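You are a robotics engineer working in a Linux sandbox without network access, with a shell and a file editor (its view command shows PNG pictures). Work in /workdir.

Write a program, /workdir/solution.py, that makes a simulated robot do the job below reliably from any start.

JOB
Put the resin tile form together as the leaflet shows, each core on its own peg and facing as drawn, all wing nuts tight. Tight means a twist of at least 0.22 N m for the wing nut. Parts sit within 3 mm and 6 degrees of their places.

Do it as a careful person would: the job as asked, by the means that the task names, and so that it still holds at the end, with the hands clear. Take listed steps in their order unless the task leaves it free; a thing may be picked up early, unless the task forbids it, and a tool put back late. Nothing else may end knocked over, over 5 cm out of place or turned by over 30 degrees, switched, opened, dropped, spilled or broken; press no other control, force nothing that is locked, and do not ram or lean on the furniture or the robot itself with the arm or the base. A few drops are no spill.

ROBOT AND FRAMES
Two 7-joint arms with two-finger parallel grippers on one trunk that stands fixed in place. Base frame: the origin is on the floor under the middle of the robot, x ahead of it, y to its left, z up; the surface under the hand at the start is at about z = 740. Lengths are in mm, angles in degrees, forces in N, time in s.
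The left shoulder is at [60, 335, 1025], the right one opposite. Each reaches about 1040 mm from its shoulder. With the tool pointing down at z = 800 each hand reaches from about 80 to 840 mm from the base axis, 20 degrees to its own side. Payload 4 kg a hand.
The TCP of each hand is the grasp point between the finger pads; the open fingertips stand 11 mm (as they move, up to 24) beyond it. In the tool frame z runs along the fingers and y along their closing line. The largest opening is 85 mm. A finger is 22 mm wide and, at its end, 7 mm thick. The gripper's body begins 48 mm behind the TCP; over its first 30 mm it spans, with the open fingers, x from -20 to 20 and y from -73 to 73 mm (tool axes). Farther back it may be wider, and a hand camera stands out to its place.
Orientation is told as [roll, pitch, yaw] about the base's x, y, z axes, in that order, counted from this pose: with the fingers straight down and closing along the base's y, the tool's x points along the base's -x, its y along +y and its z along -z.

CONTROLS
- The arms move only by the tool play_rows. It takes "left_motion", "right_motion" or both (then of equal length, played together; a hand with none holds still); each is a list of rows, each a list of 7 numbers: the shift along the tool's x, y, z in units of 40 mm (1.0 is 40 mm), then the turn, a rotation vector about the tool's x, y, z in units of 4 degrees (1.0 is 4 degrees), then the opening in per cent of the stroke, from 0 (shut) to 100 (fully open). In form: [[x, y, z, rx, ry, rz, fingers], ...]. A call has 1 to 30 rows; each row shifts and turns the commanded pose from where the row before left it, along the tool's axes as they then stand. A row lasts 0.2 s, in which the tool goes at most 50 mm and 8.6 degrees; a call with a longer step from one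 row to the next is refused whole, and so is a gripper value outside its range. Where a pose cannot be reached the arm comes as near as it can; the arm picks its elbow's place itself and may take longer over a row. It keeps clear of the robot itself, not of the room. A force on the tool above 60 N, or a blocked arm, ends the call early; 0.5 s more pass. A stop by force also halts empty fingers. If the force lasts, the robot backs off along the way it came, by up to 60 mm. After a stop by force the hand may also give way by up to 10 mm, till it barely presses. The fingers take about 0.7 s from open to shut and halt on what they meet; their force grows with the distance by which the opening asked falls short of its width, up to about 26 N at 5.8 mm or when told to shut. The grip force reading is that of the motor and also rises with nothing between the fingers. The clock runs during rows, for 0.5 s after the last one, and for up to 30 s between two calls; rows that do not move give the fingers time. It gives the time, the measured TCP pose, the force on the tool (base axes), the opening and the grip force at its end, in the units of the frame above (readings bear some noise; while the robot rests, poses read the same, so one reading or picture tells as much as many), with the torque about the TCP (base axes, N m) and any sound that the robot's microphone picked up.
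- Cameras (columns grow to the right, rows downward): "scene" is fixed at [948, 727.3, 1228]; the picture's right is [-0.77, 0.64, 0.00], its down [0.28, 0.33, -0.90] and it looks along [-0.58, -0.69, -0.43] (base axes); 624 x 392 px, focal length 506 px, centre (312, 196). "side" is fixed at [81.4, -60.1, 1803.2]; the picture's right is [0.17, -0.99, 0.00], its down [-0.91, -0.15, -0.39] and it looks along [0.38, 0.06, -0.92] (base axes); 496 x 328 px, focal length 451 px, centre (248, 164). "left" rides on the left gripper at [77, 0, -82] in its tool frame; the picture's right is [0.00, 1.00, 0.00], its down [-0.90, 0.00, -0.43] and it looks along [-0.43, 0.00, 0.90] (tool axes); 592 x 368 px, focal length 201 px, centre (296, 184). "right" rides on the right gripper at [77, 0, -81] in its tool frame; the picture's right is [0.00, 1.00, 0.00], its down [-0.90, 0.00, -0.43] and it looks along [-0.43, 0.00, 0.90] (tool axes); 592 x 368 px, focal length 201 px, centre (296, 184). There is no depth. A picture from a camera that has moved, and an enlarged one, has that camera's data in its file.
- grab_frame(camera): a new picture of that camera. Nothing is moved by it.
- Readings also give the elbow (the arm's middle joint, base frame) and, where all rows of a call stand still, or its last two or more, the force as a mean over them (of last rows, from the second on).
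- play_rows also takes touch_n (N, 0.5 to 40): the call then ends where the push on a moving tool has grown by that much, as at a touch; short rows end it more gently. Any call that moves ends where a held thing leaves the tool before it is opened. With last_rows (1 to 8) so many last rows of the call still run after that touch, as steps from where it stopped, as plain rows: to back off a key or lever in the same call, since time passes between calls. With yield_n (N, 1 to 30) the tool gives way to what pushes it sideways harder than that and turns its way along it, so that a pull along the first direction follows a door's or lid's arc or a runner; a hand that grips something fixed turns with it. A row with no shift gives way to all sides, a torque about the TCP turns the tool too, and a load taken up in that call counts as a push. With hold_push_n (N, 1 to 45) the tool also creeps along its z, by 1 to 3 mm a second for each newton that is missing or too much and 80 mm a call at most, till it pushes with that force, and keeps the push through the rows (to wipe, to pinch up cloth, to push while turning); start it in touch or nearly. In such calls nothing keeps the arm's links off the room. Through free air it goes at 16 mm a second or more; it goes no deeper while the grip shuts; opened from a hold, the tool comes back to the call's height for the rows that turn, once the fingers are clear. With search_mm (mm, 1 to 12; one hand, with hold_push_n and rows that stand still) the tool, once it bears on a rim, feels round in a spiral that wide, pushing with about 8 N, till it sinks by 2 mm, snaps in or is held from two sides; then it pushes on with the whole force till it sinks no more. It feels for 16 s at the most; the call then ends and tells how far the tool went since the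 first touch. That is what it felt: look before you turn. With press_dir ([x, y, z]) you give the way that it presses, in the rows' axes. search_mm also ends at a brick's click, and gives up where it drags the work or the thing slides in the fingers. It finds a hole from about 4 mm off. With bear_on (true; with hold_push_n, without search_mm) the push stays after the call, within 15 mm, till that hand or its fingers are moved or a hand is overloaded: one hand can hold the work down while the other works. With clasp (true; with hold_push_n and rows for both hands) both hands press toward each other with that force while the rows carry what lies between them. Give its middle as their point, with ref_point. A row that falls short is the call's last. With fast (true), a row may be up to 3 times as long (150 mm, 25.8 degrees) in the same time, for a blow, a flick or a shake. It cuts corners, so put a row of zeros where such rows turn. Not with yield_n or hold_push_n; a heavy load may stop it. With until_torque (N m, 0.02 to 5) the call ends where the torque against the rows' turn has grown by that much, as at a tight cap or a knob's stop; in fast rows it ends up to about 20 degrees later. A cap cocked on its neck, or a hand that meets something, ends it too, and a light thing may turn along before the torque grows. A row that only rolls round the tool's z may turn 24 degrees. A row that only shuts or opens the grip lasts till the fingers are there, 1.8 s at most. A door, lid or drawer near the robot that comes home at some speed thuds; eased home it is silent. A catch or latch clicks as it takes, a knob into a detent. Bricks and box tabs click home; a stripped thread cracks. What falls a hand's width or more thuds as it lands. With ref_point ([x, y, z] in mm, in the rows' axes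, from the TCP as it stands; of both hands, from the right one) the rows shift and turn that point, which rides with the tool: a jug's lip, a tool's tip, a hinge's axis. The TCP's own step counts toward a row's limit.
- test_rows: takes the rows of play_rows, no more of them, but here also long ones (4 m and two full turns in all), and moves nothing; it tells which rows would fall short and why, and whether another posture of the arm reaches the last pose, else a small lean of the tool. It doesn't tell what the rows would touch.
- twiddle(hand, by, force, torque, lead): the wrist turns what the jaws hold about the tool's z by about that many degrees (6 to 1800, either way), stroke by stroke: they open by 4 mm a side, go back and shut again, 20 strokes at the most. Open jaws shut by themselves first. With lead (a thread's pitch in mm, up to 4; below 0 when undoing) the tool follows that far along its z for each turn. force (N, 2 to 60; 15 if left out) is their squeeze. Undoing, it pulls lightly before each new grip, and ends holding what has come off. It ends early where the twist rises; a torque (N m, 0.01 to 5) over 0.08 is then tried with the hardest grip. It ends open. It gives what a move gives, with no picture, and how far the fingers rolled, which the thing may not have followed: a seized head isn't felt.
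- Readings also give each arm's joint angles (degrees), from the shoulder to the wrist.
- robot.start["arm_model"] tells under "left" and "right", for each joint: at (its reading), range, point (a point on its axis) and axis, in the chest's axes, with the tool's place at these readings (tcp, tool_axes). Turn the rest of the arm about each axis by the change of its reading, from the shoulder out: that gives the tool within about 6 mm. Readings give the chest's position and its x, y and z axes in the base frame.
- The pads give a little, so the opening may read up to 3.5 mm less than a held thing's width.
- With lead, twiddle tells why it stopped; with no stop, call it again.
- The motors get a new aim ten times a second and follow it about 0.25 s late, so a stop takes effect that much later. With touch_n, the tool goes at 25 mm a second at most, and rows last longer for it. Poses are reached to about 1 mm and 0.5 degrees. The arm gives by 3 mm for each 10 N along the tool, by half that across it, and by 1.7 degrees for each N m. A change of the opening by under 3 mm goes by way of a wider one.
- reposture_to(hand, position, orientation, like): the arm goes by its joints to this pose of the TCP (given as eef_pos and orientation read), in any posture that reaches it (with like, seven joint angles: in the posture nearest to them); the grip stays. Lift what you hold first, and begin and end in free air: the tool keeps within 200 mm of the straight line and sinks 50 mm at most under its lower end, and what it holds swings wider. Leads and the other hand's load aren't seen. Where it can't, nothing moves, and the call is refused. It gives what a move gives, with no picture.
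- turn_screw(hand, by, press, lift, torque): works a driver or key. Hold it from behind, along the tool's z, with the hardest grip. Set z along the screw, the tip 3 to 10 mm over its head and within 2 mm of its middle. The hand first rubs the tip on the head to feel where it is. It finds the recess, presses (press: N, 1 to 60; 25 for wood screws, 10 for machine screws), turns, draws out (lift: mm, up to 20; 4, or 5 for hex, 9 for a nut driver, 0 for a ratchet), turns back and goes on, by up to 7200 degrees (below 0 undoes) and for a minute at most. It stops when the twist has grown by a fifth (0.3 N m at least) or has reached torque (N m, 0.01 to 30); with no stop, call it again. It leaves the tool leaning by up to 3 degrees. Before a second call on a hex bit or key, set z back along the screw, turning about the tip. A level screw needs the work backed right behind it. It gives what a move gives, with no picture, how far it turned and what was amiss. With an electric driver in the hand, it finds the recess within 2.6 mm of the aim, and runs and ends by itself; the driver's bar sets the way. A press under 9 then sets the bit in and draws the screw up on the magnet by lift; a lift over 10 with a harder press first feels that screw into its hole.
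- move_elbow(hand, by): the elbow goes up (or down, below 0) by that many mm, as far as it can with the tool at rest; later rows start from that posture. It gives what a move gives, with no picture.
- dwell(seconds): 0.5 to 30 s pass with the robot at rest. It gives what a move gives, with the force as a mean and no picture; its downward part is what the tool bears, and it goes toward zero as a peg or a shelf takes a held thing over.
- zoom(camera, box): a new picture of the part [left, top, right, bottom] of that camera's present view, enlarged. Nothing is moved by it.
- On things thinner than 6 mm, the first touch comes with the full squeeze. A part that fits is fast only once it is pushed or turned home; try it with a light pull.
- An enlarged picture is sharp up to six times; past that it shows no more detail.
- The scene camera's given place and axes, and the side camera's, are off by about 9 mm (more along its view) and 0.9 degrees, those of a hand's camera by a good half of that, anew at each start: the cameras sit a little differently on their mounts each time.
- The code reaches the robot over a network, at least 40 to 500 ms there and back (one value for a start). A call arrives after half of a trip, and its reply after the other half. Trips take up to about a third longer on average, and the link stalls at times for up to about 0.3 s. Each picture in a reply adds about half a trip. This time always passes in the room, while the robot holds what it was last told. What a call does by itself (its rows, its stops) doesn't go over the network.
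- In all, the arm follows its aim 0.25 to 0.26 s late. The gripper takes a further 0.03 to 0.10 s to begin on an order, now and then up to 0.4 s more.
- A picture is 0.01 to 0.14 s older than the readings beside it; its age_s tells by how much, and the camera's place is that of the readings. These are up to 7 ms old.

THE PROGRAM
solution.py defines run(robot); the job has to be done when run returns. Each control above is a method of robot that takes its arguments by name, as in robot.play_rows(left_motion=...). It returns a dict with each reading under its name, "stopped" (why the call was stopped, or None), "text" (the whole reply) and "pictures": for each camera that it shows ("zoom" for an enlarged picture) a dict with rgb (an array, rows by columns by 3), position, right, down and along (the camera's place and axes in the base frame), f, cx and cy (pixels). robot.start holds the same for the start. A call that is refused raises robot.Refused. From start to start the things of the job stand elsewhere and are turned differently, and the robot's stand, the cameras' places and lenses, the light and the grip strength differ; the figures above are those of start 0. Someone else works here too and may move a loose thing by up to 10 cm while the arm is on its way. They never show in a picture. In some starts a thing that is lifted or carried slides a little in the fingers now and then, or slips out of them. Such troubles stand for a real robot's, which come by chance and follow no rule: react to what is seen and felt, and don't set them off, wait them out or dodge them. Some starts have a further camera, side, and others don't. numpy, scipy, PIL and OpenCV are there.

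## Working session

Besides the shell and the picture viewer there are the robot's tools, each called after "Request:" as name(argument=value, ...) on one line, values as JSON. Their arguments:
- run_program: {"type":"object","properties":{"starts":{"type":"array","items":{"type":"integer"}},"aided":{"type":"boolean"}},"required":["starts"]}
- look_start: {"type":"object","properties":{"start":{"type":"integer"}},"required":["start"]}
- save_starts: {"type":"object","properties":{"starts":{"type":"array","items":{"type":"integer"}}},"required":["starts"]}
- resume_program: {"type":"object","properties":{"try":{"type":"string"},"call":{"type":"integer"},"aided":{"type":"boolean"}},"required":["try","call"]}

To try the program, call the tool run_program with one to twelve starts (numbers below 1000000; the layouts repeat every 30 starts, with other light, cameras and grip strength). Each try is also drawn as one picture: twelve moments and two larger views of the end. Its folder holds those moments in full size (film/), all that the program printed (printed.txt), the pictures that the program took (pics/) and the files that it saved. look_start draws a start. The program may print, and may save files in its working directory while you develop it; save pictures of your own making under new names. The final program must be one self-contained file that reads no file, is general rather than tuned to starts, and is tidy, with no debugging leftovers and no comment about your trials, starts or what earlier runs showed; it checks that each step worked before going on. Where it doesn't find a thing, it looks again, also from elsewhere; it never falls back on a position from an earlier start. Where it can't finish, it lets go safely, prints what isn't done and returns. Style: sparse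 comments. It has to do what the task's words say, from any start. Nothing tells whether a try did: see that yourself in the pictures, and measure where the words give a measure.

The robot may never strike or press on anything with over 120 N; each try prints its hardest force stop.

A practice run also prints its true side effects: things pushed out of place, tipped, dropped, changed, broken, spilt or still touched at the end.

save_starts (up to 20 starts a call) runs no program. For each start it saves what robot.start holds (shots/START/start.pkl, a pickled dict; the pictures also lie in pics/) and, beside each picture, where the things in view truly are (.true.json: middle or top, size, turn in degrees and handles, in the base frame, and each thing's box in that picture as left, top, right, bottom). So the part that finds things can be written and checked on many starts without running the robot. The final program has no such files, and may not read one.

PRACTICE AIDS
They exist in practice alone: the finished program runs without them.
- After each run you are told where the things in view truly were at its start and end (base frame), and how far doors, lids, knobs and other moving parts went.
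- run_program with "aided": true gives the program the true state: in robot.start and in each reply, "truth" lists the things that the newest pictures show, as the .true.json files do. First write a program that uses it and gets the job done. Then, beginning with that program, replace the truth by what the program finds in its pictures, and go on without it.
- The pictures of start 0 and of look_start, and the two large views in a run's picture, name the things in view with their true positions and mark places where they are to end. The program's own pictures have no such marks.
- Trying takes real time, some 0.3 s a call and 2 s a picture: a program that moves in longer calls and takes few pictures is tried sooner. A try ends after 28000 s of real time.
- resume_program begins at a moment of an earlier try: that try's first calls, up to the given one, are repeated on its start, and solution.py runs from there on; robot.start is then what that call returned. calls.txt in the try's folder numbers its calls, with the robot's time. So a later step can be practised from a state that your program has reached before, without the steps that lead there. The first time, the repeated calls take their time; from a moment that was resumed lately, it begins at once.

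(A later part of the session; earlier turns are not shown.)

```bash
cd /workdir; cat src/a_head.py src/c_arm.py src/z_debug.py
```

```text
"""Assembles the resin tile form: liner, walls, dividers, cores, clamp bars, wing nuts.

Poses are 4x4 matrices, lengths mm, angles degrees. The form's frame lies in the middle of the
base plate's top, x towards its back, y along its length.
"""
import collections
import functools
import itertools

import cv2
import numpy as np
from scipy import ndimage
from scipy.optimize import least_squares
from scipy.spatial import ConvexHull
from scipy.spatial.transform import Rotation

X, Y, Z = np.eye(3)
ORIGIN = np.zeros(3)
DOWN = np.diag([-1.0, 1.0, -1.0])
inverse = np.linalg.inv


class Trouble(Exception):
    """A step did not work out; it may be tried again."""


# ---------------------------------------------------------------- geometry

def unit(v):
    v = np.asarray(v, float)
    return v / np.maximum(np.linalg.norm(v, axis=-1, keepdims=True), 1e-9)


def turn(vector):
    vector = np.array(vector, float)
    return Rotation.from_rotvec(vector.reshape(-1, 3), degrees=True).as_matrix().reshape(*vector.shape, 3)


def turn_vector(R):
    return Rotation.from_matrix(R).as_rotvec(degrees=True)


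def pose(p=(0, 0, 0), R=np.eye(3)):
    T = np.zeros((*np.broadcast_shapes(np.shape(p)[:-1], np.shape(R)[:-2]), 4, 4))
    T[..., :3, :3], T[..., :3, 3], T[..., 3, 3] = R, p, 1
    return T


def apply(T, points):
    return np.asarray(points, float) @ T[:3, :3].T + T[:3, 3]


def shifted(T, by):
    return pose(T[..., :3, 3] + by, T[..., :3, :3])


def angle(a, b):
    return np.degrees(np.arccos(np.clip((unit(a) * unit(b)).sum(-1), -1, 1)))


def apart(A, B):
    """The distance and the angle between poses."""
    cosine = ((A[..., :3, :3] * B[..., :3, :3]).sum((-1, -2)) - 1) / 2
    return np.linalg.norm(A[..., :3, 3] - B[..., :3, 3], axis=-1), np.degrees(np.arccos(np.clip(cosine, -1, 1)))


def wrap(degrees):
    return (degrees + 180) % 360 - 180


def heading(degrees):
    return np.array([np.cos(np.radians(degrees)), np.sin(np.radians(degrees)), 0.0])


def swing(a, b):
    """The rotation vector of the shortest turn from direction a to b."""
    return unit(np.cross(a, b)) * angle(a, b)[..., None]


def lean_and_yaw(R):
    lean = swing(-Z, R[:, 2])
    level = turn(-lean) @ R @ DOWN
    return lean, np.degrees(np.arctan2(level[1, 0], level[0, 0]))


def tool_turn(lean, yaw):
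    return turn(lean) @ turn(np.multiply.outer(yaw, Z)) @ DOWN


def box_corners(low, high):
    return np.array(list(itertools.product(*zip(low, high))), float)


# ---------------------------------------------------------------- arms

def camera_pose(picture):
    u, _, v = np.linalg.svd(np.array([picture['right'], picture['down'], picture['along']]).T)
    return pose(picture['position'], u @ v)


class Arm:
    def __init__(self, robot, name):
        self.robot, self.name, self.reading = robot, name, robot.start
        self.side = 1 if name == 'left' else -1
        self.aim, self.opening = self.tool, 85.0
        self.held = self.grasp = self.span = None
        model = robot.start['arm_model'][name]
        joints = np.array(model['point']) + robot.start['chest position']
        self.shoulder = joints[1]
        self.upper = np.linalg.norm(joints[3] - joints[1])
        self.fore = np.linalg.norm(joints[5] - joints[3])
        self.hand = np.linalg.norm(np.array(model['tcp']) - model['point'][5])
        self.lens = robot.start['pictures'][name]
        self.mount = inverse(self.tool) @ camera_pose(self.lens)
        self.mount_error = np.eye(4)
        self.limit = 560
        self.home = pose([380, self.side * 480, 1030], tool_turn(ORIGIN, self.side * 90))

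    def read(self, key):
        return np.array(self.reading[f'{self.name}_{key}'], float)

    @property
    def tool(self):
        R = Rotation.from_euler('xyz', self.read('orientation'), degrees=True).as_matrix()
        return pose(self.read('eef_pos'), R @ DOWN)

    @property
    def width(self):
        return float(self.read('grip_width'))

    @property
    def twist(self):
        return self.side * self.read('joint angles')[6]

    @property
    def torque(self):
        return self.read('wrist_torque')[2]

    def posture(self, tools):
        """Wrist place, spare reach, wrist bend and wrist twist at tool poses, with the elbow up and out."""
        x, y, z, p = np.moveaxis(tools[..., :3, :], -1, 0)
        wrist = p - self.hand * z
        length, e = np.linalg.norm(wrist - self.shoulder, axis=-1), unit(wrist - self.shoulder)
        spare = np.minimum(self.upper + self.fore - length, length - 270)
        d = np.minimum(length, self.upper + self.fore - 0.1)[..., None]
        along = (self.upper ** 2 - self.fore ** 2 + d ** 2) / (2 * d)
        up = unit(Z - e * e[..., 2:])
        up = unit(up - 0.47 * self.side * np.cross(e, up))
        forearm = e * (d - along) - up * np.sqrt(np.maximum(self.upper ** 2 - along ** 2, 0))
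        return wrist, spare, angle(forearm, z), np.degrees(np.arctan2(-(forearm * y).sum(-1), (forearm * x).sum(-1)))

    def strain(self, tools):
        """A cost for nearness to the arm's limits; infinite out of reach."""
        wrist, spare, bend, twist = self.posture(tools)
        reached = ((spare > 5) & (bend > 22) & (bend < 113) & (np.abs(twist) < 160)
                   & ((wrist[..., 0] > 240) | (wrist[..., 2] > 1010)) & (self.side * wrist[..., 1] > -240)
                   & (self.side * wrist[..., 1] < self.limit) & (self.side * tools[..., 1, 3] < self.limit))
        cost = sum(np.maximum(excess, 0) / 15 for excess in (30 - spare, np.abs(twist) - 135, 40 - bend, bend - 103))
        return np.where(reached, cost, np.inf)

    def reach(self, tools):
        """The strain of getting to tool poses from above."""
        return np.maximum(self.strain(tools), self.strain(shifted(tools, 110 * Z)))

    def route(self, goals, step, spin):
        """Poses from the present aim through the goals, turning the way that keeps the wrist in its range."""
        poses, twist = [self.aim], self.twist
        for goal in goals:
            (lean0, yaw0), (lean1, yaw1) = lean_and_yaw(poses[-1][:3, :3]), lean_and_yaw(goal[:3, :3])
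            yaw = wrap(yaw1 - yaw0)
            if apart(poses[-1], goal)[1] > 10:
                wanted = twist - self.posture(goal)[3]
                yaw = wanted + wrap(yaw - wanted)
            twist -= yaw
            start, shift = poses[-1][:3, 3], goal[:3, 3] - poses[-1][:3, 3]
            count = int(max(np.linalg.norm(shift) / step, (abs(yaw) + np.linalg.norm(lean1 - lean0)) / spin)) + 1
            poses += [pose(start + s * shift, tool_turn(lean0 + s * (lean1 - lean0), yaw0 + s * yaw))
                      for s in np.arange(1, count + 1) / count]
        return np.array(poses)

    def row(self, shift=ORIGIN, spin=ORIGIN):
        return [float(v) for v in (*shift / 40, *spin / 4, min(self.opening / 0.85, 100))]

    def rows(self, poses):
        return [self.row(T[:3, 3], turn_vector(T[:3, :3])) for T in inverse(poses[:-1]) @ poses[1:]]

    def play(self, rows, **options):
        """Returns whether a touch, a twist or a search cut the rows short; any other stop is trouble."""
        for first in range(0, len(rows), 30):
            batch = rows[first:first + 30]
            self.reading = self.robot.play_rows(**{f'{self.name}_motion': batch}, **options)
            for row in np.array(batch):
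                self.aim = self.aim @ pose(40 * row[:3], turn(4 * row[3:6]))
            stopped = self.reading['stopped']
            self.follow(stopped or 'hold_push_n' in options)
            if stopped and ('left the tool' in stopped or not {'touch_n', 'until_torque', 'hold_push_n'} & set(options)):
                raise Trouble(stopped)
            if stopped:
                return True
        return False

    def follow(self, cut_short):
        """Keeps the aim in step with the robot's own, which is not told."""
        distance, turned = apart(self.aim, self.tool)
        if distance > 1.5 and not cut_short: log('resync', self.name, P(inverse(self.aim) @ self.tool), v=2)  #dbg
        if turned > 0.8 or 'now the measured one' in self.reading['text']:
            self.aim = self.tool
        elif distance > 1.5 or cut_short:
            self.aim = pose(self.tool[:3, 3], self.aim[:3, :3])

    def can_follow(self, goals):
        for step, spin in ((100, 20), (200, 40), (400, 80), (800, 160)):
            rows = self.rows(self.route(goals, step, spin))
            if len(rows) <= 30:
                break
        try:
            text = self.robot.test_rows(**{f'{self.name}_motion': rows})['text']
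            self.last = text  #dbg
            if 'every row is in reach' not in text: log('unreachable', P(goals[-1]), np.round(self.posture(goals[-1])[1:]), text[-230:], v=2)  #dbg
            return 'every row is in reach' in text
        except self.robot.Refused:
            return False

    def go(self, *goals, step=30, spin=8, **options):
        return self.play(self.rows(self.route(goals, step, spin)) + [self.row()], **options)

    def feel(self, goal, way, distances, force):
        """Passes through the poses that lie these distances from the goal; returns whether it touched anything."""
        poses = shifted(goal, np.outer(distances, way))
        return self.play(self.rows(np.array([self.aim, *poses])), touch_n=force)

    def withdraw(self, distance):
        self.go(self.aim @ pose(-distance * Z), step=12)

    def lift(self, height):
        """Raises what is held; returns whether it came freely."""
        return not self.go(shifted(self.aim, height * Z), step=5, touch_n=12)

    def feel_for_hole(self):
        self.play([self.row()] * 3, hold_push_n=8, search_mm=3, press_dir=[float(v) for v in -self.tool[2, :3]])

    def spin(self, point, by, step, **options):
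        """Turns about the upright line through a point."""
        turns = pose(R=turn(np.outer(np.linspace(0, by, int(abs(by) / step) + 2), Z)))
        return self.play(self.rows(pose(point) @ turns @ pose(-point) @ self.aim), **options)

    def screw(self, by, step, **options):
        """Turns clockwise about the tool's axis and follows a thread down."""
        count = int(by / step) + 1
        return self.play([self.row(by / count / 360 * THREAD * Z, by / count * Z)] * count, **options)

    def grip(self, opening):
        self.opening = opening
        self.play([self.row()])

    @property
    def load(self):
        """The pose of the held thing."""
        return self.tool @ inverse(self.grasp)

    @property
    def boxes(self):
        return gripper_boxes(max(self.opening, self.width), 1)

    def lowest(self, tools):
        """The height of the lowest point of the gripper and of what it holds."""
        points = [box_corners(*box) for box in self.boxes]
        points += [apply(inverse(self.grasp), self.held.shape.corners)] if self.held else []
        return (tools[..., 2, :3] @ np.vstack(points).T).min(-1) + tools[..., 2, 3]

    def pixels(self, tools, points):
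        to_camera = inverse(tools @ self.mount @ self.mount_error)[..., None, :3, :]
        q = (to_camera[..., :3] @ points[..., None])[..., 0] + to_camera[..., 3]
        return q[..., :2] / np.maximum(q[..., 2:], 1) * self.lens['f'] + [self.lens['cx'], self.lens['cy']]

    def framing(self, tools, points):
        """A cost for how small the points show; infinite if they are cut off or lie behind the fingers."""
        size = np.array(self.lens['rgb'].shape[1::-1])
        finger_row = self.pixels(np.eye(4), np.array([[11.0, 0, 13]]))[0, 1]
        uv = self.pixels(tools, points)
        free = ((uv > 0) & (uv < [size[0], min(finger_row, size[1])])).all((-1, -2))
        span = np.ptp(uv, axis=-2) / size
        return np.where(free, np.log(span.max(-1) / span.min(-1)), np.inf)

    def picture(self, points):
        """An enlarged picture that takes in the points."""
        size = np.array(self.lens['rgb'].shape[1::-1])
        uv = np.clip(self.pixels(self.tool, points), 0, size)
        half = size / 2 * np.clip((np.ptp(uv, axis=0) / size).max(), 1 / 6, 1)
        middle = np.clip((uv.min(0) + uv.max(0)) / 2, half, size - half)
        box = [float(v) for v in (*(middle - half), *(middle + half))]
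        return View(self.robot.zoom(camera=self.name, box=box)['pictures']['zoom'], self)

    def pictures(self, shape, T, margin):
        """Pictures of a shape at about this pose, of a long one in two halves."""
        low, high = shape.bounds + [[-margin], [margin]]
        halves = [(low, high)] if shape.radius < 100 else [(low, high * [0.1, 1, 1]), (low * [0.1, 1, 1], high)]
        return [self.picture(apply(T, box_corners(*half))) for half in halves]

# ---- debug
import os, pickle, time, sys
LEVEL_V = 2
CLOCK = {'t': 0.0, 'n': 0, 'truth': [], 'pics': 0, 't0': time.time(), 'calls': 0}
np.set_printoptions(precision=2, suppress=True, linewidth=250)
LOGF = open('log.txt', 'w')
NAMES = {'floor liner': LINER, 'grooved wall': WALL, 'clamp bar': BAR, 'divider': DIVIDER, 'wing nut': NUT, 'red triangle core': TRIANGLE, 'green round core': ROUND, 'yellow diamond core': DIAMOND, 'blue cross core': CROSS}
def fmt(a):
    if isinstance(a, (float, np.floating)): return f'{a:.2f}'
    if isinstance(a, (tuple, list)): return '(' + ' '.join(fmt(x) for x in a) + ')'
    if isinstance(a, np.ndarray): return '[' + ' '.join(fmt(x) for x in a) + ']' if a.ndim else fmt(float(a))
    return str(a)
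def V3(v, d=1): return '[' + ' '.join(f'{x:.{d}f}' for x in v) + ']'
def P(T):
    R = T[:3, :3]
    if R[2, 2] < -0.3:
        lean, yaw = lean_and_yaw(R); return f'{V3(T[:3, 3])}v{V3(lean[:2], 0)}{yaw:.0f}'
    lean = swing(Z, R[:, 2]); L = turn(-lean) @ R
    return f'{V3(T[:3, 3])}^{V3(lean[:2])}{np.degrees(np.arctan2(L[1, 0], L[0, 0])):.1f}'
def D(tool, A, B):
    R = tool[:3, :3]; return V3(R.T @ (B[:3, 3] - A[:3, 3])) + V3(R.T @ turn_vector(B[:3, :3] @ A[:3, :3].T))
def F(arm): return 'F' + V3(arm.read('ft_force')) + 'T' + V3(arm.read('wrist_torque'), 2)
def truth(thing, tool=None):
    ts = [t for t in CLOCK['truth'] if NAMES.get(t['name']) is thing.shape]
    if not ts: return ''
    t = min(ts, key=lambda t: np.linalg.norm(t['centre'] - thing.centre)); d = t['centre'] - thing.centre
    return f"true{V3(d if tool is None else tool[:3, :3].T @ d)}y{t['yaw']:.0f}t{t['tilt']}"
def overlay(view, things, others):
    im = view.rgb.copy()
    for k, t in enumerate(things):
        for v, e in in_sight(t.shape, t.T, [view], others):
            m = view.match(e, t.T[None]); uv = view.project(apply(t.T, e[:, 0]))
            for p, w, c in zip(uv, m.weight[0], m.credit(0.5)[0]):
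                if w > 0: cv2.circle(im, tuple(int(x) for x in np.rint(p)), 1, ((0, 255, 255) if c > 0.5 else (255, 0, 255)) if k == 0 else (255, 255, 0), -1 if k == 0 else 1)
    return im
def pack(v): return dict(jpg=cv2.imencode('.png', v.rgb)[1], f=v.f, middle=v.middle, tool=v.tool, arm=v.arm.name, mount=v.arm.mount, error=v.arm.mount_error, w=v.fingers.shape.bounds[1, 1])
def log(*a, v=1, pic=None, **k):
    tag = ''
    if pic and pic[0]:
        CLOCK['n'] += 1; tag = f" #{CLOCK['n']}"
        ims = [overlay(view, pic[1], pic[2] if len(pic) > 2 else ()) for view in pic[0][:4]]
        cv2.imwrite(f"d{CLOCK['n']:03d}.jpg", np.hstack(ims)[..., ::-1], [1, 88])
        if KEEP: pickle.dump(dict(what=a[0], views=[pack(x) for x in pic[0]], things=[(t.shape.name, t.T) for t in pic[1]], others=[(t.shape.name, t.T) for t in (pic[2] if len(pic) > 2 else ())], truth=CLOCK['truth']), open(f"d{CLOCK['n']:03d}.pkl", 'wb'))
    print(f"{CLOCK['t']:.0f} {'  ' * (v - 1)}" + ' '.join(fmt(x) for x in a) + tag, file=LOGF, flush=True)
def keep(name, views, bench):
    CLOCK['n'] += 1
    pickle.dump(dict(views=[pack(x) for x in views], others=[(t.shape.name, t.T) for t in bench.things], truth=CLOCK['start']), open(f"{name}{CLOCK['n']:03d}.pkl", 'wb'))
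_print = print
def print(*a, **k):
    if 'file' not in k: log('PRINT', *a)
    if 'file' in k or 'trying again' not in str(a[0]): _print(*a, **k)
class Spy:
    def __init__(s, robot):
        s.r, s.start, s.Refused = robot, robot.start, robot.Refused; CLOCK['start'] = robot.start.get('truth', [])
    def __getattr__(s, name):
        def call(**k):
            t0 = time.time(); r = getattr(s.r, name)(**k); CLOCK['calls'] += 1; CLOCK[name] = CLOCK.get(name, 0) + time.time() - t0
            if 't' in r: CLOCK['t'] = r['t']
            if r.get('truth'): CLOCK['truth'] = r['truth']
            if r.get('stopped'): log('stop', f"call {CLOCK['calls']}", r['stopped'][:170], v=2)
            for key in r:
                if 'sound' in key or 'heard' in key or 'microphone' in key: log('SOUND', r[key])
            return r
        return call
KEEP = True
_run = run
def run(robot):
    import traceback
    try: MAIN(Spy(robot))
    except Exception:
        log(traceback.format_exc()); _print(traceback.format_exc()[-900:])
    log('END real', time.time() - CLOCK['t0'], 'calls', CLOCK['calls'], 'cpu', time.process_time(), {k: round(CLOCK.get(k, 0)) for k in ('play_rows', 'test_rows', 'zoom')})
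MAIN = _run
```

```bash
cd /workdir; cat src/g_hands.py src/h_job.py
```

```text
# ---------------------------------------------------------------- handling

STANDOFF = 40


class Handler(Bench):
    """Takes things up and puts them down."""

    def __init__(self, robot):
        super().__init__(robot)
        self.shunned, self.doubted = [], False

    def planner(self, thing):
        return Planner(thing, self.others(thing), self.board.T, self.arms, self.shunned)

    def opening(self, thing, tool, width):
        """The widest useful opening for which there is room."""
        obstacles = Obstacles.of(self.others(thing))
        gap = next((gap for gap in (8, 5) if obstacles.gripper_clearance(tool[None], width, gap)[0] > 2), GAP)
        return min(width + 2 * gap, 85)

    def pick(self, thing, plan):
        arm, shape, others = plan.arm, thing.shape, self.others(thing)
        tool = thing.T @ plan.grasp @ plan.slant
        arm.opening = self.opening(thing, tool, plan.width)
        self.shunned.append(tool)
        self.travel(arm, tool @ pose(-STANDOFF * Z))
        views = arm.pictures(shape, thing.T, 10)
        T = fit(shape, thing.T, thing.views + views, others, (1,), FLAT).T
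        score = rate(shape, T[None], in_sight(shape, T, views, others), 0.7)[0][0]
        log('last look', score, apart(T, thing.T), truth(Thing(shape, T)), pic=(views, [Thing(shape, T)], others))  #dbg
        self.doubted = score < 0.3 and not self.doubted
        if self.doubted:
            self.shunned.pop()
            raise Trouble('it seems to have been moved')
        if score >= 0.3:
            thing.T = T
        self.take_hold(arm, thing, plan)
        self.shunned.pop()
        self.lift(arm, 15)

    def lift(self, arm, height):
        if not arm.lift(height):
            self.release(arm)
            raise Trouble('it is stuck')

    def take_hold(self, arm, thing, plan):
        tool, opening = thing.T @ plan.grasp @ plan.slant, arm.opening
        growth = fingertip(plan.width) - fingertip(opening)
        skimming = thing.toppled and arm.lowest(tool @ pose(growth * Z)) - thing.corners[:, 2].min() < 1.5
        distances = [*range(STANDOFF - 4, 6, -4), 6, 4.5, 3, 1.5, 0, *(np.arange(-1, -5.5 - growth, -1) if skimming else [0])]
        if arm.feel(tool, -tool[:3, 2], distances, 4):
            log('touched at', skimming, P(inverse(tool) @ arm.tool), F(arm))  #dbg
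            if (inverse(tool) @ arm.tool)[2, 3] < -5:
                arm.withdraw(STANDOFF)
                raise Trouble('the fingers met something')
            arm.withdraw(growth + 0.7)
        arm.grip(0)
        miss = inverse(tool) @ arm.tool
        log('gripped', arm.width, plan.width, P(miss), F(arm))  #dbg
        if not plan.width - 4.5 < arm.width < plan.width + 2:
            arm.grip(opening)
            arm.withdraw(STANDOFF)
            raise Trouble('the fingers did not close on it')
        arm.held, arm.span = thing, plan.width
        arm.grasp = plan.grasp @ pose(miss[:3, 3] * [1, 0, 1], turn(turn_vector(miss[:3, :3]) * Y))

    def check_grasp(self, arm):
        """Measures how the thing lies between the fingers, where it may have slid or turned."""
        shape = arm.held.shape
        if arm.width < arm.span / 3:
            raise Trouble('the fingers are empty')
        views = arm.pictures(shape, arm.load, 10)
        tool = views[0].tool
        T, axes = tool @ inverse(arm.grasp), np.kron(np.eye(2), tool[:3, :3])
        firm, free = (axes @ np.diag([k, 30, k, 30, k, 30]) @ axes.T for k in (3, 0.01))
        found = fit(shape, T, views, (), (0.8,), firm)
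        slides = np.array(list(itertools.product(range(-9, 10, 3), [0], range(-3, 13, 3), range(-8, 9))))
        pads = tool @ pose((fingertip(arm.span) - 6) * Z)
        slides = pose(slides[:, :3], turn(slides[:, 3:] * Y * min(200 / shape.radius, 6)))
        poses, sights = pads @ slides @ inverse(pads) @ T, [(view, shape.sketch) for view in views]
        poses = align(poses[np.argsort(-rate(shape, poses, sights, 1.5)[0])[:60]], sights, (2, 1.5, 1, 1, 0.7), free)
        slid = max([fit(shape, start, views, (), (1,), free)
                    for start in [T, *distinct(shape, poses, rate(shape, poses, sights, 0.7)[0], 4, 1.5)]],
                   key=lambda one: one.evidence)
        log('in hand', arm.width, found.score, D(tool, T, found.T), '| slid', slid.score, D(tool, T, slid.T), truth(Thing(shape, T), tool), pic=(views, [found, slid]))  #dbg
        if slid.score > max(found.score + 0.07, 0.35) and slid.evidence > found.evidence:
            found = slid
        if found.score > 0.25:
            arm.grasp = inverse(found.T) @ tool
        arm.held.T = arm.load

    def bring(self, arm, targets):
        """Carries the held thing to above the best target; returns the plan for it, as the thing then lies in the hand."""
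        planner = self.planner(arm.held)
        plan = planner.onward(arm, targets(planner))
        if plan.arm:
            self.travel(arm, self.raised(arm, plan.target @ arm.grasp))
        self.check_grasp(arm)
        return planner.onward(arm, targets(planner))

    def lower(self, arm, target, entry, force, beyond):
        """Lowers the held thing, slowly where it may touch; returns by how much it stopped short."""
        tool = target @ arm.grasp
        above = shifted(tool, (entry + 4) * Z)
        self.travel(arm, shifted(above, 10 * Z))
        arm.go(above, step=4)
        lag = inverse(arm.tool) @ above
        slow = np.arange(entry + 3, max(entry - 4, 3), -1.2)
        heights = [*slow, *np.arange(entry - 4, 3, -4), *np.arange(3, -beyond - 0.1, -1), -beyond]
        touched = arm.feel(tool @ lag, Z, heights, force)
        log('lowered', touched, 'lag', P(lag), 'at', P(inverse(target) @ arm.load), F(arm))  #dbg
        return arm.load[2, 3] - target[2, 3]

    def release(self, arm):
        thing, arm.held = arm.held, None
        thing.T = arm.load
        arm.grip(self.opening(thing, arm.tool, max(arm.span, arm.width)))
        arm.withdraw(STANDOFF)

    def put_down(self, arm):
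        thing = arm.held
        thing.moves += 1
        plan = self.bring(arm, Planner.rest_targets)
        if not plan.arm:
            raise Trouble('there is no place to put it down')
        log('put down', P(inverse(self.board.T) @ plan.target), P(plan.target @ arm.grasp), plan.cost)  #dbg
        self.lower(arm, plan.target, 8, 3, 1)
        self.release(arm)
        thing.T = self.fallen(thing)

    def fallen(self, thing):
        """Where a thing that was let go probably lies."""
        T = nearest_rest(thing.shape, thing.T)[0]
        return shifted(T, (self.board.centre[2] + MAT - apply(T, thing.shape.corners)[:, 2].min()) * Z)

    def hand_over(self, giver):
        """Passes the held thing to the other hand, which takes it so that it can hold it upright."""
        thing, taker = giver.held, next(arm for arm in self.arms if arm is not giver)
        self.travel(giver, self.raised(giver, giver.aim))
        self.check_grasp(giver)
        for tool, plan in self.planner(thing).meetings(giver, taker):
            if self.try_travel(giver, tool):
                break
        else:
            return giver
        self.check_grasp(giver)
        taker.opening = min(plan.width + 16, 85)
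        standoff = thing.T @ plan.grasp @ pose(-STANDOFF * Z)
        way = [standoff @ pose(-90 * Z), standoff]
        log('meeting', P(thing.T), P(tool), P(standoff), plan.cost, P(plan.grasp))  #dbg
        if not taker.can_follow([*way, thing.T @ plan.grasp]):
            log('cannot meet', taker.last)  #dbg
            self.shunned.append(tool)
            return giver
        taker.go(*way)
        thing.views = giver.pictures(thing.shape, thing.T, 10) + taker.pictures(thing.shape, thing.T, 10)
        seen = fit(thing.shape, thing.T, thing.views, [view.fingers for view in thing.views], stiffness=10 * LOOSE)
        log('meeting seen', seen.score, apart(seen.T, thing.T), pic=(thing.views, [seen]))  #dbg
        thing.T = seen.T
        try:
            self.take_hold(taker, thing, plan)
        except Trouble:
            taker.go(way[0], taker.home)
            raise
        giver.held = None
        giver.grip(min(giver.span + 24, 85))
        giver.go(giver.aim @ pose(-130 * Z), giver.home)
        return taker

    def drag(self, thing):
        """Slides a thing that cannot be gripped where it lies into the open, with the fingertips pressed on it."""
        plan, shift = self.planner(thing).slide()
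        if not plan.arm:
            raise Trouble('it can be neither gripped nor slid')
        arm, tool = plan.arm, thing.T @ plan.grasp
        log('drag', P(tool), shift, plan.cost)  #dbg
        arm.opening = 0
        self.travel(arm, shifted(tool, 25 * Z))
        if arm.feel(tool, Z, [22, 18, 14, *range(12, -9, -2)], 3):
            rows = arm.rows(arm.route([shifted(arm.aim, shift)], 3, 8))
            arm.play(rows, hold_push_n=6, press_dir=[float(v) for v in -tool[2, :3]])
            log('dragged', P(arm.tool), F(arm))  #dbg
            thing.T = shifted(thing.T, shift)
        arm.go(shifted(arm.aim, STANDOFF * Z))

    def recover(self):
        """After trouble: puts down what a hand still holds, and notes where anything else may have fallen."""
        for arm in self.arms:
            if arm.held:
                arm.grip(0)
                if arm.width < arm.span / 3:
                    arm.held.T = arm.load
                    arm.held.T, arm.held = self.fallen(arm.held), None
                else:
                    self.put_down(arm)

# ---------------------------------------------------------------- the job

ATTEMPTS = 12
HUB, PAST_WINGS = 15, 45
TIGHT = 0.33


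class Assembly(Handler):
    def goals(self, thing, place, arm=None):
        """The poses in which the thing may go to its place, and the kind of turn that each is."""
        shape = thing.shape
        if len(thing.tried) >= shape.keys:
            thing.tried.clear()
            thing.misses += 1
        turns = np.array(spins(Z, 12)) if shape is NUT else shape.symmetries
        goals, kinds = self.plate.T @ place @ pose(R=turns), np.arange(len(turns)) % shape.keys
        wanted = ~np.isin(kinds, list(thing.tried))
        if shape is NUT and arm:
            wanted &= np.abs(arm.posture(goals @ arm.grasp)[3] + 70) < 35
        return goals[wanted], kinds[wanted]

    def sits(self, thing, place, tolerance):
        T = inverse(self.plate.T @ place) @ thing.T
        if thing.shape is NUT:
            return np.hypot(*T[:2, 3]) < tolerance and -3 < T[2, 3] < 14 and angle(T[:3, 2], Z) < 12
        distance, turned = thing.offset(self.plate.T @ place)
        return distance < tolerance and turned < min(5, 250 / thing.shape.radius)

    def choose(self, shape, place, attempt):
        """A loose part of this shape; first of all one that is on the plate already."""
        if not self.loose(shape):
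            self.discover(shape, self.scan(0.25 * (-1) ** attempt), LIKELY - 0.01 * attempt)
        if not self.loose(shape):
            raise Trouble('it is nowhere to be seen')

        def rank(thing):
            x, y, z = apply(inverse(self.plate.T), thing.centre)
            return (thing.score < SURE, not (abs(x) < 70 and abs(y) < 150 and z > 0), thing.moves == 0,
                    np.hypot(x - place[0, 3], y - place[1, 3]))
        return min(self.loose(shape), key=rank)

    def insert(self, arm, goal, entry):
        """Returns whether the held thing went all the way down."""
        thing = arm.held
        short = self.lower(arm, goal, entry, 2.5 if thing.shape.radius > 40 else 4, 2.5)
        if thing.shape is NUT:
            return self.start_thread(arm, goal, short)
        may_search = short < entry - 5 or (thing.shape is not WALL and (thing.shape.keys == 1 or thing.misses))
        if short > 1.5 and may_search:
            arm.feel_for_hole()
            short = arm.load[2, 3] - goal[2, 3]
            log('searched', P(inverse(goal) @ arm.load), F(arm), arm.reading['stopped'])  #dbg
        if short < 1.5 and thing.shape is ROUND:
            self.centre_turn(arm, goal)
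        return short < 1.5

    def centre_turn(self, arm, goal):
        """Turns a core that looks the same all round to the middle of the play on its peg."""
        start, ends = arm.tool, []
        for sense in (1, -1):
            arm.spin(goal[:3, 3], 22 * sense, 1.5, until_torque=0.06)
            ends.append(turn_vector(arm.tool[:3, :3] @ start[:3, :3].T)[2])
        log('play', ends)  #dbg
        arm.spin(goal[:3, 3], (ends[0] - ends[1]) / 2, 3)

    def start_thread(self, arm, goal, short):
        """Turns the nut under light pressure till it is down over the stud's tip."""
        for searching in (False, True):
            if searching:
                arm.feel_for_hole()
                log('searched', P(inverse(goal) @ arm.load), F(arm), arm.reading['stopped'])  #dbg
            arm.spin(arm.load[:3, 3], -90, 8, hold_push_n=4, until_torque=0.15)
            log('thread', P(inverse(goal) @ arm.load), F(arm), arm.reading['stopped'])  #dbg
            if arm.load[2, 3] - goal[2, 3] < 10.5:
                return True
        return False

    def seat(self, arm, place, entry):
        """Brings the held thing to its place; returns whether it was then seen to sit there."""
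        thing, shape = arm.held, arm.held.shape
        for _ in range(shape.keys + 2):
            goals, kinds = self.goals(thing, place, arm)
            plan = self.bring(arm, lambda planner: planner.goal_targets(goals))
            if not plan.arm:
                break
            log('goal', plan.choice, plan.cost, P(plan.target @ arm.grasp))  #dbg
            if self.insert(arm, plan.target, entry):
                self.release(arm)
                views = arm.pictures(shape, thing.T, 8)
                start = thing.T if shape is NUT else plan.target
                seen = fit(shape, start, views, self.others(thing), (1.5, 1), FLAT)
                log('confirm', seen.score, P(inverse(plan.target) @ seen.T), truth(seen), pic=(views, [seen], self.others(thing)))  #dbg
                thing.T = seen.T if seen.score > 0.5 else thing.T
                return seen.score > 0.5 and self.sits(thing, place, 1.8)
            thing.tried.add(kinds[plan.choice])
            self.lift(arm, entry + 10 + plan.target[2, 3] - arm.load[2, 3])
        self.put_down(arm)
        self.measure_form()
        return False

    def attempt(self, thing, place, entry):
        """Brings a thing to its place, or nearer to where that can be done; returns whether it sits."""
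        self.inspect(thing)
        if self.sits(thing, place, 2.7):
            return True
        plan = self.planner(thing).plan(self.goals(thing, place)[0])
        if not plan.arm:
            self.drag(thing)
            return False
        log('plan', plan.arm.name, plan.cost, plan.choice, 'grasp', P(plan.grasp), plan.width, 'tool', P(thing.T @ plan.grasp @ plan.slant))  #dbg
        self.pick(thing, plan)
        arm = plan.arm
        if plan.choice is None:
            if nearest_rest(thing.shape, plan.target)[1] > 10 and (thing.shape is WALL or thing.moves > 1):
                arm = self.hand_over(arm)
            self.put_down(arm)
            return False
        return self.seat(arm, place, entry)

    def install(self, shape, place, entry):
        """entry is how far above its place a part first meets its pegs, studs or grooves."""
        self.shunned.clear()
        for attempt in range(ATTEMPTS):
            log('=====', shape.name, place[:3, 3], attempt)  #dbg
            try:
                self.recover()
                thing = self.choose(shape, place, attempt)
                if self.attempt(thing, place, entry) and (shape is not NUT or self.tighten(thing, place)):
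                    self.placed.append(thing)
                    return
            except Trouble as trouble:
                print(f'{shape.name}: {trouble}; trying again')
        raise Trouble(f'a {shape.name} could not be put in its place')

    def tighten(self, nut, place):
        """Screws down a nut that is on its stud; returns whether it is down and tight."""
        seat = (self.plate.T @ place)[:3, 3]
        centre = seat + (fingertip(HUB) - 6.5) * Z
        arm = min(self.arms, key=lambda arm: arm.reach(pose(centre, tool_turn(ORIGIN, np.arange(0, 360, 30)))).min()
                  + (apart(arm.aim, arm.home)[0] < 20))
        wings = np.degrees(np.arctan2(nut.T[1, 0], nut.T[0, 0]))
        arm.opening, tight = PAST_WINGS, False
        for stroke in range(30):
            tools = pose(centre, tool_turn(ORIGIN, wings + np.array([0, 180])))
            tool = tools[np.abs(arm.posture(tools)[3] + 70).argmin()]
            if stroke:
                arm.go(tool, spin=23, fast=True)
            else:
                self.travel(arm, shifted(tool, 30 * Z))
                if arm.feel(tool, Z, range(27, -1, -3), 4):
                    break
            idle = arm.torque
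            arm.grip(0)
            if abs(arm.width - HUB) > 4:
                log('hub missed', arm.width)  #dbg
                break
            if arm.screw(180, 12, until_torque=0.1):
                tight = self.torque_up(arm, idle)
            log('stroke', stroke, arm.twist, arm.width, P(inverse(self.plate.T @ place) @ arm.tool), F(arm), arm.read('elbow').round())  #dbg
            wings = lean_and_yaw(arm.tool[:3, :3])[1]
            arm.grip(PAST_WINGS)
            if tight:
                break
        arm.grip(PAST_WINGS)
        arm.withdraw(STANDOFF)
        nut.T = pose(seat, turn(wings * Z))
        self.inspect(nut)
        log('nut', tight, P(inverse(self.plate.T @ place) @ nut.T))  #dbg
        return tight and np.linalg.norm(nut.centre - seat) < 2.8

    def torque_up(self, arm, idle):
        """Turns on in small steps; returns whether the nut then bears the full twist."""
        for _ in range(12):
            log(' slow', arm.twist, lean_and_yaw(arm.tool[:3, :3])[1], arm.width, idle, F(arm))  #dbg
            if arm.torque - idle > TIGHT:
                return True
            if arm.twist > 160:
                break
            arm.screw(8, 2, until_torque=max(TIGHT + 0.04 + idle - arm.torque, 0.05))
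        return False

    def steps(self, cores):
        """The leaflet's steps in their order: shape, place and entry height of each part."""
        yield LINER, pose(4 * Z, turn(90 * Z)), 18
        self.measure_form()
        for side in (1, -1):
            yield WALL, pose([36 * side, 0, 17], turn(90 * side * Z)), STUD_TOP
        walls = self.placed[-2:]
        self.measure_form(*walls)
        for groove in GROOVES:
            a, b = (apply(inverse(self.plate.T) @ wall.T, [[groove, 0, 0], [-groove, 0, 0]]) for wall in walls)
            a, b = (ends[np.abs(ends[:, 1] - groove).argmin()] for ends in (a, b))
            yield DIVIDER, pose((a + b) / 2 * [1, 1, 0] + 21 * Z, turn(swing(X, (a - b) * [1, 1, 0]))), 26
        self.measure_form()
        for core, place in cores.items():
            yield core, place, 10
        self.measure_form()
        for side in (1, -1):
            yield BAR, pose([0, 117 * side, 39]), 23
        self.measure_form()
        for x, y in STUDS:
            yield NUT, pose([x, y, NUT_SEAT]), 13

    def clear(self):
        """Lets go of everything and takes the hands away."""
        for step in (self.recover, self.recover, *(functools.partial(self.park, arm) for arm in self.arms)):
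            try:
                step()
            except Trouble as trouble:
                print(f'While clearing the hands: {trouble}')

    def report(self):
        missing = collections.Counter(PARTS) - collections.Counter(thing.shape for thing in self.placed)
        parts = ', '.join(f'{count} x {shape.name}' for shape, count in missing.items())
        print(f'Not done: {parts}.' if missing else 'The form is put together and the wing nuts are tight.')


def run(robot):
    assembly = Assembly(robot)
    try:
        for step in assembly.steps(assembly.set_up()):
            assembly.install(*step)
    except (Trouble, robot.Refused) as trouble:
        print(f'Stopped: {trouble}')
    assembly.clear()
    assembly.report()
```

```bash
cd /workdir; cat src/f_bench.py
```

```text
# ---------------------------------------------------------------- the bench

PARTS = {LINER: 1, WALL: 2, DIVIDER: 5, **dict.fromkeys(CORES, 1), BAR: 2, NUT: 4}
SURE, LIKELY = 0.45, 0.33


def within(centre, radius):
    return lambda points, margin=0: np.linalg.norm((points - centre)[..., :2], axis=-1) < radius + margin


class Bench:
    """Knows where the things on the table are, and moves the hands among them to look."""

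    def __init__(self, robot):
        self.arms = [Arm(robot, 'left'), Arm(robot, 'right')]
        self.table = Thing(TABLETOP, pose((740 - TABLE) * Z))
        self.things, self.placed, self.ghosts = [self.table], [], []
        self.plate = self.board = None
        self.safe_height = 1010

    def others(self, *things):
        return [thing for thing in self.things if thing not in things]

    def loose(self, shape):
        return [thing for thing in self.others(*self.placed) if thing.shape is shape]

    def raised(self, arm, tool, extra=0):
        extra += 0.2 * arm.held.shape.radius if arm.held else 0
        return shifted(tool, max(self.safe_height + extra - arm.lowest(tool), 0) * Z)

    def gaps(self, arm, tools):
        obstacles = Obstacles.of(self.others(arm.held))
        gaps = obstacles.clearance(tools, arm.boxes, 15)
        if arm.held:
            gaps = np.minimum(gaps, obstacles.clearance(tools @ inverse(arm.grasp), arm.held.shape.bounds[None], 15))
        return gaps

    def lane(self, start, goal):
        """Places beside the form, so that a part is carried over it no further than need be."""
        (x0, y0, _), (x1, y1, _) = apply(inverse(self.plate.T), [start, goal])
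        line = np.linspace([x0, y0], [x1, y1], 30)
        over = (np.abs(line) < [75, 160]).all(1)
        if over[0] or over.mean() * np.hypot(x1 - x0, y1 - y0) < 100:
            return []
        x = 105 if x0 > 60 and abs(y0) < 200 else -115
        return apply(self.plate.T, [[x, np.clip(y, -180, 180), 0] for y in (y0, y1)])

    def way(self, arm, goal):
        """Poses that lead to the goal above all that lies on the table, or None."""
        middle = (arm.aim[:3, 3] + goal[:3, 3]) / 2
        turns = [tool_turn(ORIGIN, lean_and_yaw(tool[:3, :3])[1]) for tool in (arm.aim, goal)]
        detours = [[]] + [[pose([x, middle[1], self.safe_height + 110], R) for R in turns] for x in (middle[0], 450)]
        if arm.held:
            lane = self.lane(arm.load[:3, 3], (goal @ inverse(arm.grasp))[:3, 3])
            detours.insert(0, [self.raised(arm, pose(point, R)) for point, R in zip(lane, turns)])
        for detour, extra in itertools.product(detours, (0, 60)):
            start, end = self.raised(arm, arm.aim, extra), self.raised(arm, goal, extra)
            way = [start, start, *detour, end, end, goal]
            poses = arm.route(way[:-1], 25, 8)
            gaps = self.gaps(arm, poses[apart(poses, start)[0].argmin():])
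            if gaps.min() > max(min(gaps[0], gaps[-1]) - 3, 0) and arm.can_follow(way):
                return way
        return None

    def travel(self, arm, goal):
        if not self.try_travel(arm, goal):
            raise Trouble(f'the {arm.name} hand finds no way')

    def try_travel(self, arm, goal):
        for other in self.arms:
            if other is not arm and not other.held and goal is not arm.home:
                self.park(other)
        way = self.way(arm, goal)
        log('travel', arm.name, P(goal), len(way or ()), v=2 if way else 1)  #dbg
        if way:
            arm.go(*way, **({} if arm.held else dict(step=60, spin=14, fast=True)))
            log('elbow', arm.read('elbow').round(), arm.read('joint angles').round(), np.round(arm.posture(goal)[1:]), v=3)  #dbg
        return bool(way)

    def park(self, arm):
        if apart(arm.aim, arm.home)[0] > 20:
            self.travel(arm, arm.home)

    def viewpoints(self, arm, points, direction, distance, leans, yaws):
        middle = (points.min(0) + points.max(0)) / 2
        out = unit((middle - arm.shoulder) * [1, 1, 0])
        leans = np.array(leans) @ [np.cross(out, Z), out]
        R = tool_turn(leans[:, None], arm.side * np.array(yaws))[:, :, None, None]
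        sights = unit(unit(direction) + [ORIGIN, X / 4, -X / 4, Y / 4, -Y / 4, out / 2, -Z])
        ranges = np.array([1, 1.2, 1.45, 1.8])
        tools = pose(middle - distance * ranges[:, None] * sights[:, None] - R @ arm.mount[:3, 3], R)
        costs = (np.linalg.norm(leans, axis=1)[:, None, None, None] / 25 + angle(sights, direction)[:, None] / 7
                 + 6 * np.log(ranges) + 3 * arm.framing(tools, points) + arm.strain(tools)
                 + np.abs(arm.posture(tools)[3] - arm.twist) / 90 + 2 * (apart(arm.aim, arm.home)[0] < 20))
        costs[arm.lowest(tools) < self.safe_height] = np.inf
        order = np.argsort(costs, axis=None)[:min(300, np.isfinite(costs).sum())]
        tools, costs = tools.reshape(-1, 4, 4)[order], costs.ravel()[order]
        return [(cost, arm, tool) for cost, tool, gap in zip(costs, tools, self.gaps(arm, tools)) if gap >= 15]

    def look(self, points, direction, distance, arms=None, leans=None, yaws=range(0, 360, 15)):
        """Brings a hand's camera to where it sees the points along about this direction; returns that arm."""
        leans = leans or list(itertools.product((-15, 0, 20, 40), (-20, 0, 20)))
        options = [option for arm in arms or self.arms
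                   for option in self.viewpoints(arm, points, direction, distance, leans, yaws)]
        for _, arm, tool in sorted(options, key=lambda option: option[0])[:60:6]:
            if self.try_travel(arm, tool):
                return arm
        log('no view', points.mean(0), len(options))  #dbg
        return None

    def views(self, points, *how, **options):
        arm = self.look(points, *how, **options)
        return [arm.picture(points)] if arm else []

    def find_plate(self):
        level = self.table.centre[2]
        for x, y, arm in itertools.product((575, 475, 675), (0, 150, -150), self.arms):
            views = self.views(box_corners((x - 175, y - 250, level), (x + 175, y + 250, level)), 0.2 * X - Z, 380, [arm])
            for found in search(PLATE, views, within(np.array([x, y, 0]), 300), [level + MAT], effort=2)[:1]:
                log('plate', P(found.T), found.score, pic=(views, [found]))  #dbg
                if found.score > 0.68:
                    return found
        raise Trouble('the base plate is nowhere to be seen')

    def find_leaflet(self):
        """Returns the leaflet and where its plan puts the cores."""
        points = apply(self.board.T, box_corners((190, -260, TABLE), (400, 260, 130)))
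        for aside, arm in itertools.product((0, 0.3, -0.3), self.arms):
            for view in self.views(points, [0.75, aside, -1], 480, [arm]):
                leaflet = fit_leaflet(view, self.board.T)
                close = arm.picture(apply(leaflet.T, PLAN + box_corners((-90, -55, 0), (90, 55, 0))))
                leaflet = fit(LEAFLET, leaflet.T, [view, close], (), (1.5,), 10 * LEVEL)
                log('leaflet', P(leaflet.T), leaflet.score, pic=([view, close], [leaflet]))  #dbg
                goals = read_plan(close, leaflet.T)
                if len(goals) == len(CORES):
                    return leaflet, goals
        raise Trouble('the leaflet cannot be read')

    def calibrate(self):
        points, sightings = apply(self.plate.T, box_corners((-75, -150, 0), (75, 150, 0))), []
        for arm in self.arms:
            out = unit((self.plate.centre - arm.shoulder) * [1, 1, 0])
            for lean, roll, yaw, ahead, aside in ((0, 0, 0, 0.1, 0), (15, -20, 30, 0.4, -0.3), (25, 20, 90, 0.4, 0.3),
                                                  (5, -20, 170, 0.1, -0.3), (30, 0, 200, 0.3, 0)):
                for view in self.views(points, ahead * out + aside * np.cross(Z, out) - Z, 260, [arm],
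                                       [(lean, roll), (lean + 15, roll)], range(yaw - 45, yaw + 46, 15)):
                    found = search(PLATE, [view], within(self.plate.centre, 25), [self.plate.centre[2] + MAT], count=3)
                    sightings += [(view, plate.T) for plate in found[:1] if plate.score > 0.6
                                  and apart(plate.T, self.plate.T)[1] < 8]
        if min(sum(view.arm is arm for view, _ in sightings) for arm in self.arms) < 3:
            raise Trouble('the base plate is not seen well enough')
        self.plate.T = calibrate(sightings, self.arms)
        log('calibrated', len(sightings), P(self.plate.T), [P(arm.mount_error) for arm in self.arms])  #dbg
        log('resid', np.std([fit(PLATE, self.plate.T, [v]).centre - self.plate.centre for v, _ in sightings], 0))  #dbg

    def set_up(self):
        """Finds all that is needed; returns where the leaflet puts the cores."""
        self.plate = self.find_plate()
        self.board = Thing(BOARD, self.plate.T @ pose(R=turn(180 * Z * (self.plate.T[0, 0] < 0))))
        self.things += [self.plate, self.board]
        for arm in self.arms:
            arm.limit = arm.side * self.board.centre[1] + 650
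        leaflet, goals = self.find_leaflet()
        self.things.append(leaflet)
        self.safe_height = self.plate.centre[2] + 80
        rough = self.plate.T
        self.calibrate()
        leaflet.T, self.board.T = (self.plate.T @ inverse(rough) @ thing.T for thing in (leaflet, self.board))
        self.table.T = self.board.T
        self.safe_height = self.plate.centre[2] + 75
        views = self.scan(0)
        self.board.T = self.table.T = fit(BOARD, self.board.T, views, [self.plate], (4, 2, 1), FLAT).T
        leaflet.T = fit(LEAFLET, leaflet.T, views, (), (4, 2, 1), LEVEL).T
        log('board', P(self.board.T), P(leaflet.T))  #dbg
        for shape in PARTS:
            self.discover(shape, views, LIKELY)
        return goals

    def scan(self, slant):
        """Overlapping views of the whole work space."""
        views = []
        for y in range(520, -521, -130):
            for x in (90, -90)[::1 if y % 260 else -1]:
                points = apply(self.board.T, box_corners((x - 150, y - 140, MAT), (x + 150, y + 140, MAT)))
                views += self.views(points, [0.1 - x / 600, slant, -1], 330, [self.arms[int(points[:, 1].mean() < 0)]])
        keep('scan', views, self)  #dbg
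        return views

    def on_table(self, points, margin=0):
        x, y, z = np.moveaxis(apply(inverse(self.board.T), points), -1, 0)
        return (x > TABLE_FRONT - margin) & (x < 280 + margin) & (np.abs(y) < 640) & (z > TABLE - 2) & (z < 80)

    def floors(self, centre=None):
        """The heights at which things may lie, the parts in the form included if it is near."""
        near = centre is not None and np.linalg.norm(centre - self.plate.centre) < 220
        tops = {round(thing.corners[:, 2].max() - self.plate.centre[2]) for thing in self.placed if thing.shape is not NUT}
        return self.plate.centre[2] + np.array([TABLE, MAT, -8] + [0, *tops] * bool(near))

    def plausible(self, found, others):
        """Whether a pose lies on something, and in nothing."""
        inner = apply(found.T, np.vstack([found.shape.inside, found.shape.inside.mean(0)]))
        depth = min(solid.depth(apply(inverse(other.T), inner)).min() for other in others for solid in other.shape.solids)
        twin = any(np.linalg.norm(found.centre - other.centre) < 10 for other in others if other.shape is found.shape)
        return (depth > -5 and not twin and self.on_table(found.centre)
                and Obstacles.of(others).clearance(found.T[None], found.shape.bounds[None], 9)[0] < 6)

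    def missing(self, shape):
        return PARTS[shape] - sum(thing.shape is shape for thing in self.things)

    def discover(self, shape, views, least):
        """Adds the missing parts of a shape that the views show."""
        missing = None
        while self.missing(shape) not in (0, missing):
            missing = self.missing(shape)
            for found in search(shape, views, self.on_table, self.floors(), self.things, 2 * missing + 4, 0.5, 10):
                haunted = any(ghost.shape is shape and apart(ghost.T, found.T)[0] < 15 for ghost in self.ghosts)
                log('candidate', shape.name, P(found.T), found.score, found.evidence, self.plausible(found, self.things), v=2)  #dbg
                if self.missing(shape) and found.score > least + 0.2 * haunted and self.plausible(found, self.things):
                    self.things.append(found)
                    log('found', shape.name, P(found.T), found.score, found.evidence)  #dbg

    def close_views(self, thing, spread):
        """Views from two sides of where the thing may be."""
        shape = thing.shape
        axis = turn(random.uniform(-30, 30) * Z) @ (0.45 * Y)
        if shape in CORES and abs(thing.T[2, 2]) < 0.7:
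            axis = 0.9 * unit(thing.T[:3, 2] * [1, 1, 0])
        elif shape.radius > 30:
            axis = 0.45 * unit(np.cross(Z, thing.T[:3, 0]) + 0.01 * Y)
        points = apply(thing.T, box_corners(*(shape.bounds + [[-spread], [spread]])))
        if spread > 50:
            half = np.array([1, 1, 0]) * (spread + min(shape.radius, 60)) + 20 * Z
            points, axis = box_corners(thing.centre - half, thing.centre + half), 0.3 * unit(axis)
        views = []
        for sense in (1, -1):
            arm = self.look(points, sense * axis - Z, 175 + 0.4 * np.ptp(points, axis=0).max())
            if arm:
                views += [arm.picture(points)] if spread > 50 else arm.pictures(shape, thing.T, spread)
        return views

    def settled(self, found, views, others):
        """The pose put flat on a floor, if the views bear that out."""
        T = nearest_rest(found.shape, found.T)[0]
        drops = self.floors(found.centre) + 0.3 - apply(T, found.shape.corners)[:, 2].min()
        flats = [fit(found.shape, shifted(T, drop * Z), views, others, (1 + abs(drop) / 3, 1), FLAT)
                 for drop in drops if abs(drop) < 10 and apart(T, found.T)[1] < 9]
        log('settle', apart(T, found.T)[1], found.score, [flat.score for flat in flats], v=2)  #dbg
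        return max([found, *flats], key=lambda one: one.score * (0.9 if one is found else 1))

    def on_studs(self, centre, views):
        """The likeliest poses of a nut on a stud near this point."""
        seats = apply(self.plate.T, [(x, y, NUT_SEAT + up) for x, y in STUDS for up in range(0, 15, 2)])
        poses = pose(seats[within(centre, 30)(seats), None], spins(Z, 36)[:18]).reshape(-1, 4, 4)
        return likeliest(NUT, poses, [(view, NUT.sketch) for view in views], 1.5, 3) if len(poses) else []

    def locate(self, thing, spread):
        """Looks for the thing about where it should be; returns whether it is there."""
        shape, others, views = thing.shape, self.others(thing), self.close_views(thing, spread)
        least, found = LIKELY if spread > 50 else SURE, []
        for effort in (1, 3) if views else ():
            found += search(shape, views, within(thing.centre, 2.2 * spread), self.floors(thing.centre), others, 4,
                            effort * (1 + spread / 100))
            starts = [thing.T] + [one.T @ pose(R=FLIPS[1]) for one in found[:1]]
            starts += list(self.on_studs(thing.centre, views)) if shape is NUT else []
            found += [fit(shape, T, views, others, (1,)) for T in starts]
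            found = sorted((one for one in found if self.plausible(one, others)), key=lambda one: -one.evidence)
            found[:1] = [self.settled(one, views, others) for one in found[:1]]
            log('locate', shape.name, spread, [f'{f.score:.2f}/{f.evidence:.0f}' for f in found], v=2)  #dbg
            if found and found[0].score > least + 0.15:
                break
        best = found[0] if found else Thing(shape, thing.T)
        if best.score > least:
            before = thing.T  #dbg
            thing.adopt(best)
            thing.views = views
            log('located', shape.name, P(thing.T), thing.score, 'moved', apart(before, thing.T), truth(thing), pic=(views, [thing], others))  #dbg
        else:  #dbg
            log('NOT located', shape.name, spread, best.score, pic=(views, [best], others))  #dbg
        return best.score > least

    def inspect(self, thing):
        before = thing.T
        if not self.locate(thing, 14) and not (self.locate(thing, 115) and self.locate(thing, 14)):
            self.things.remove(thing)
            self.ghosts.append(thing)
            raise Trouble(f'a {thing.shape.name} is not where it was')
        distance, turned = thing.offset(before)
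        if distance > 12 or turned > 25:
            self.locate(thing, 14)

    def measure_form(self, *parts):
        """Measures again where the plate lies, which is loose in its frame, and these parts on it."""
        points = apply(self.plate.T, box_corners((-65, -145, 0), (65, 145, 45)))
        views = [view for sense in (1, -1) for view in self.views(points, [0.15, 0.4 * sense, -1], 270)]
        plate = fit(PLATE, self.plate.T, views, self.others(self.plate), (1.5, 1), FLAT)
        log('form', P(inverse(self.plate.T) @ plate.T), plate.score, pic=(views, [plate], self.others(self.plate)))  #dbg
        if plate.score > SURE:
            for thing in self.placed:
                thing.T = plate.T @ inverse(self.plate.T) @ thing.T
            self.plate.T = plate.T
        for thing in parts:
            thing.adopt(fit(thing.shape, thing.T, views, self.others(thing), (1,), FLAT))
            log(' part', thing.shape.name, P(inverse(self.plate.T) @ thing.T), thing.score)  #dbg
```

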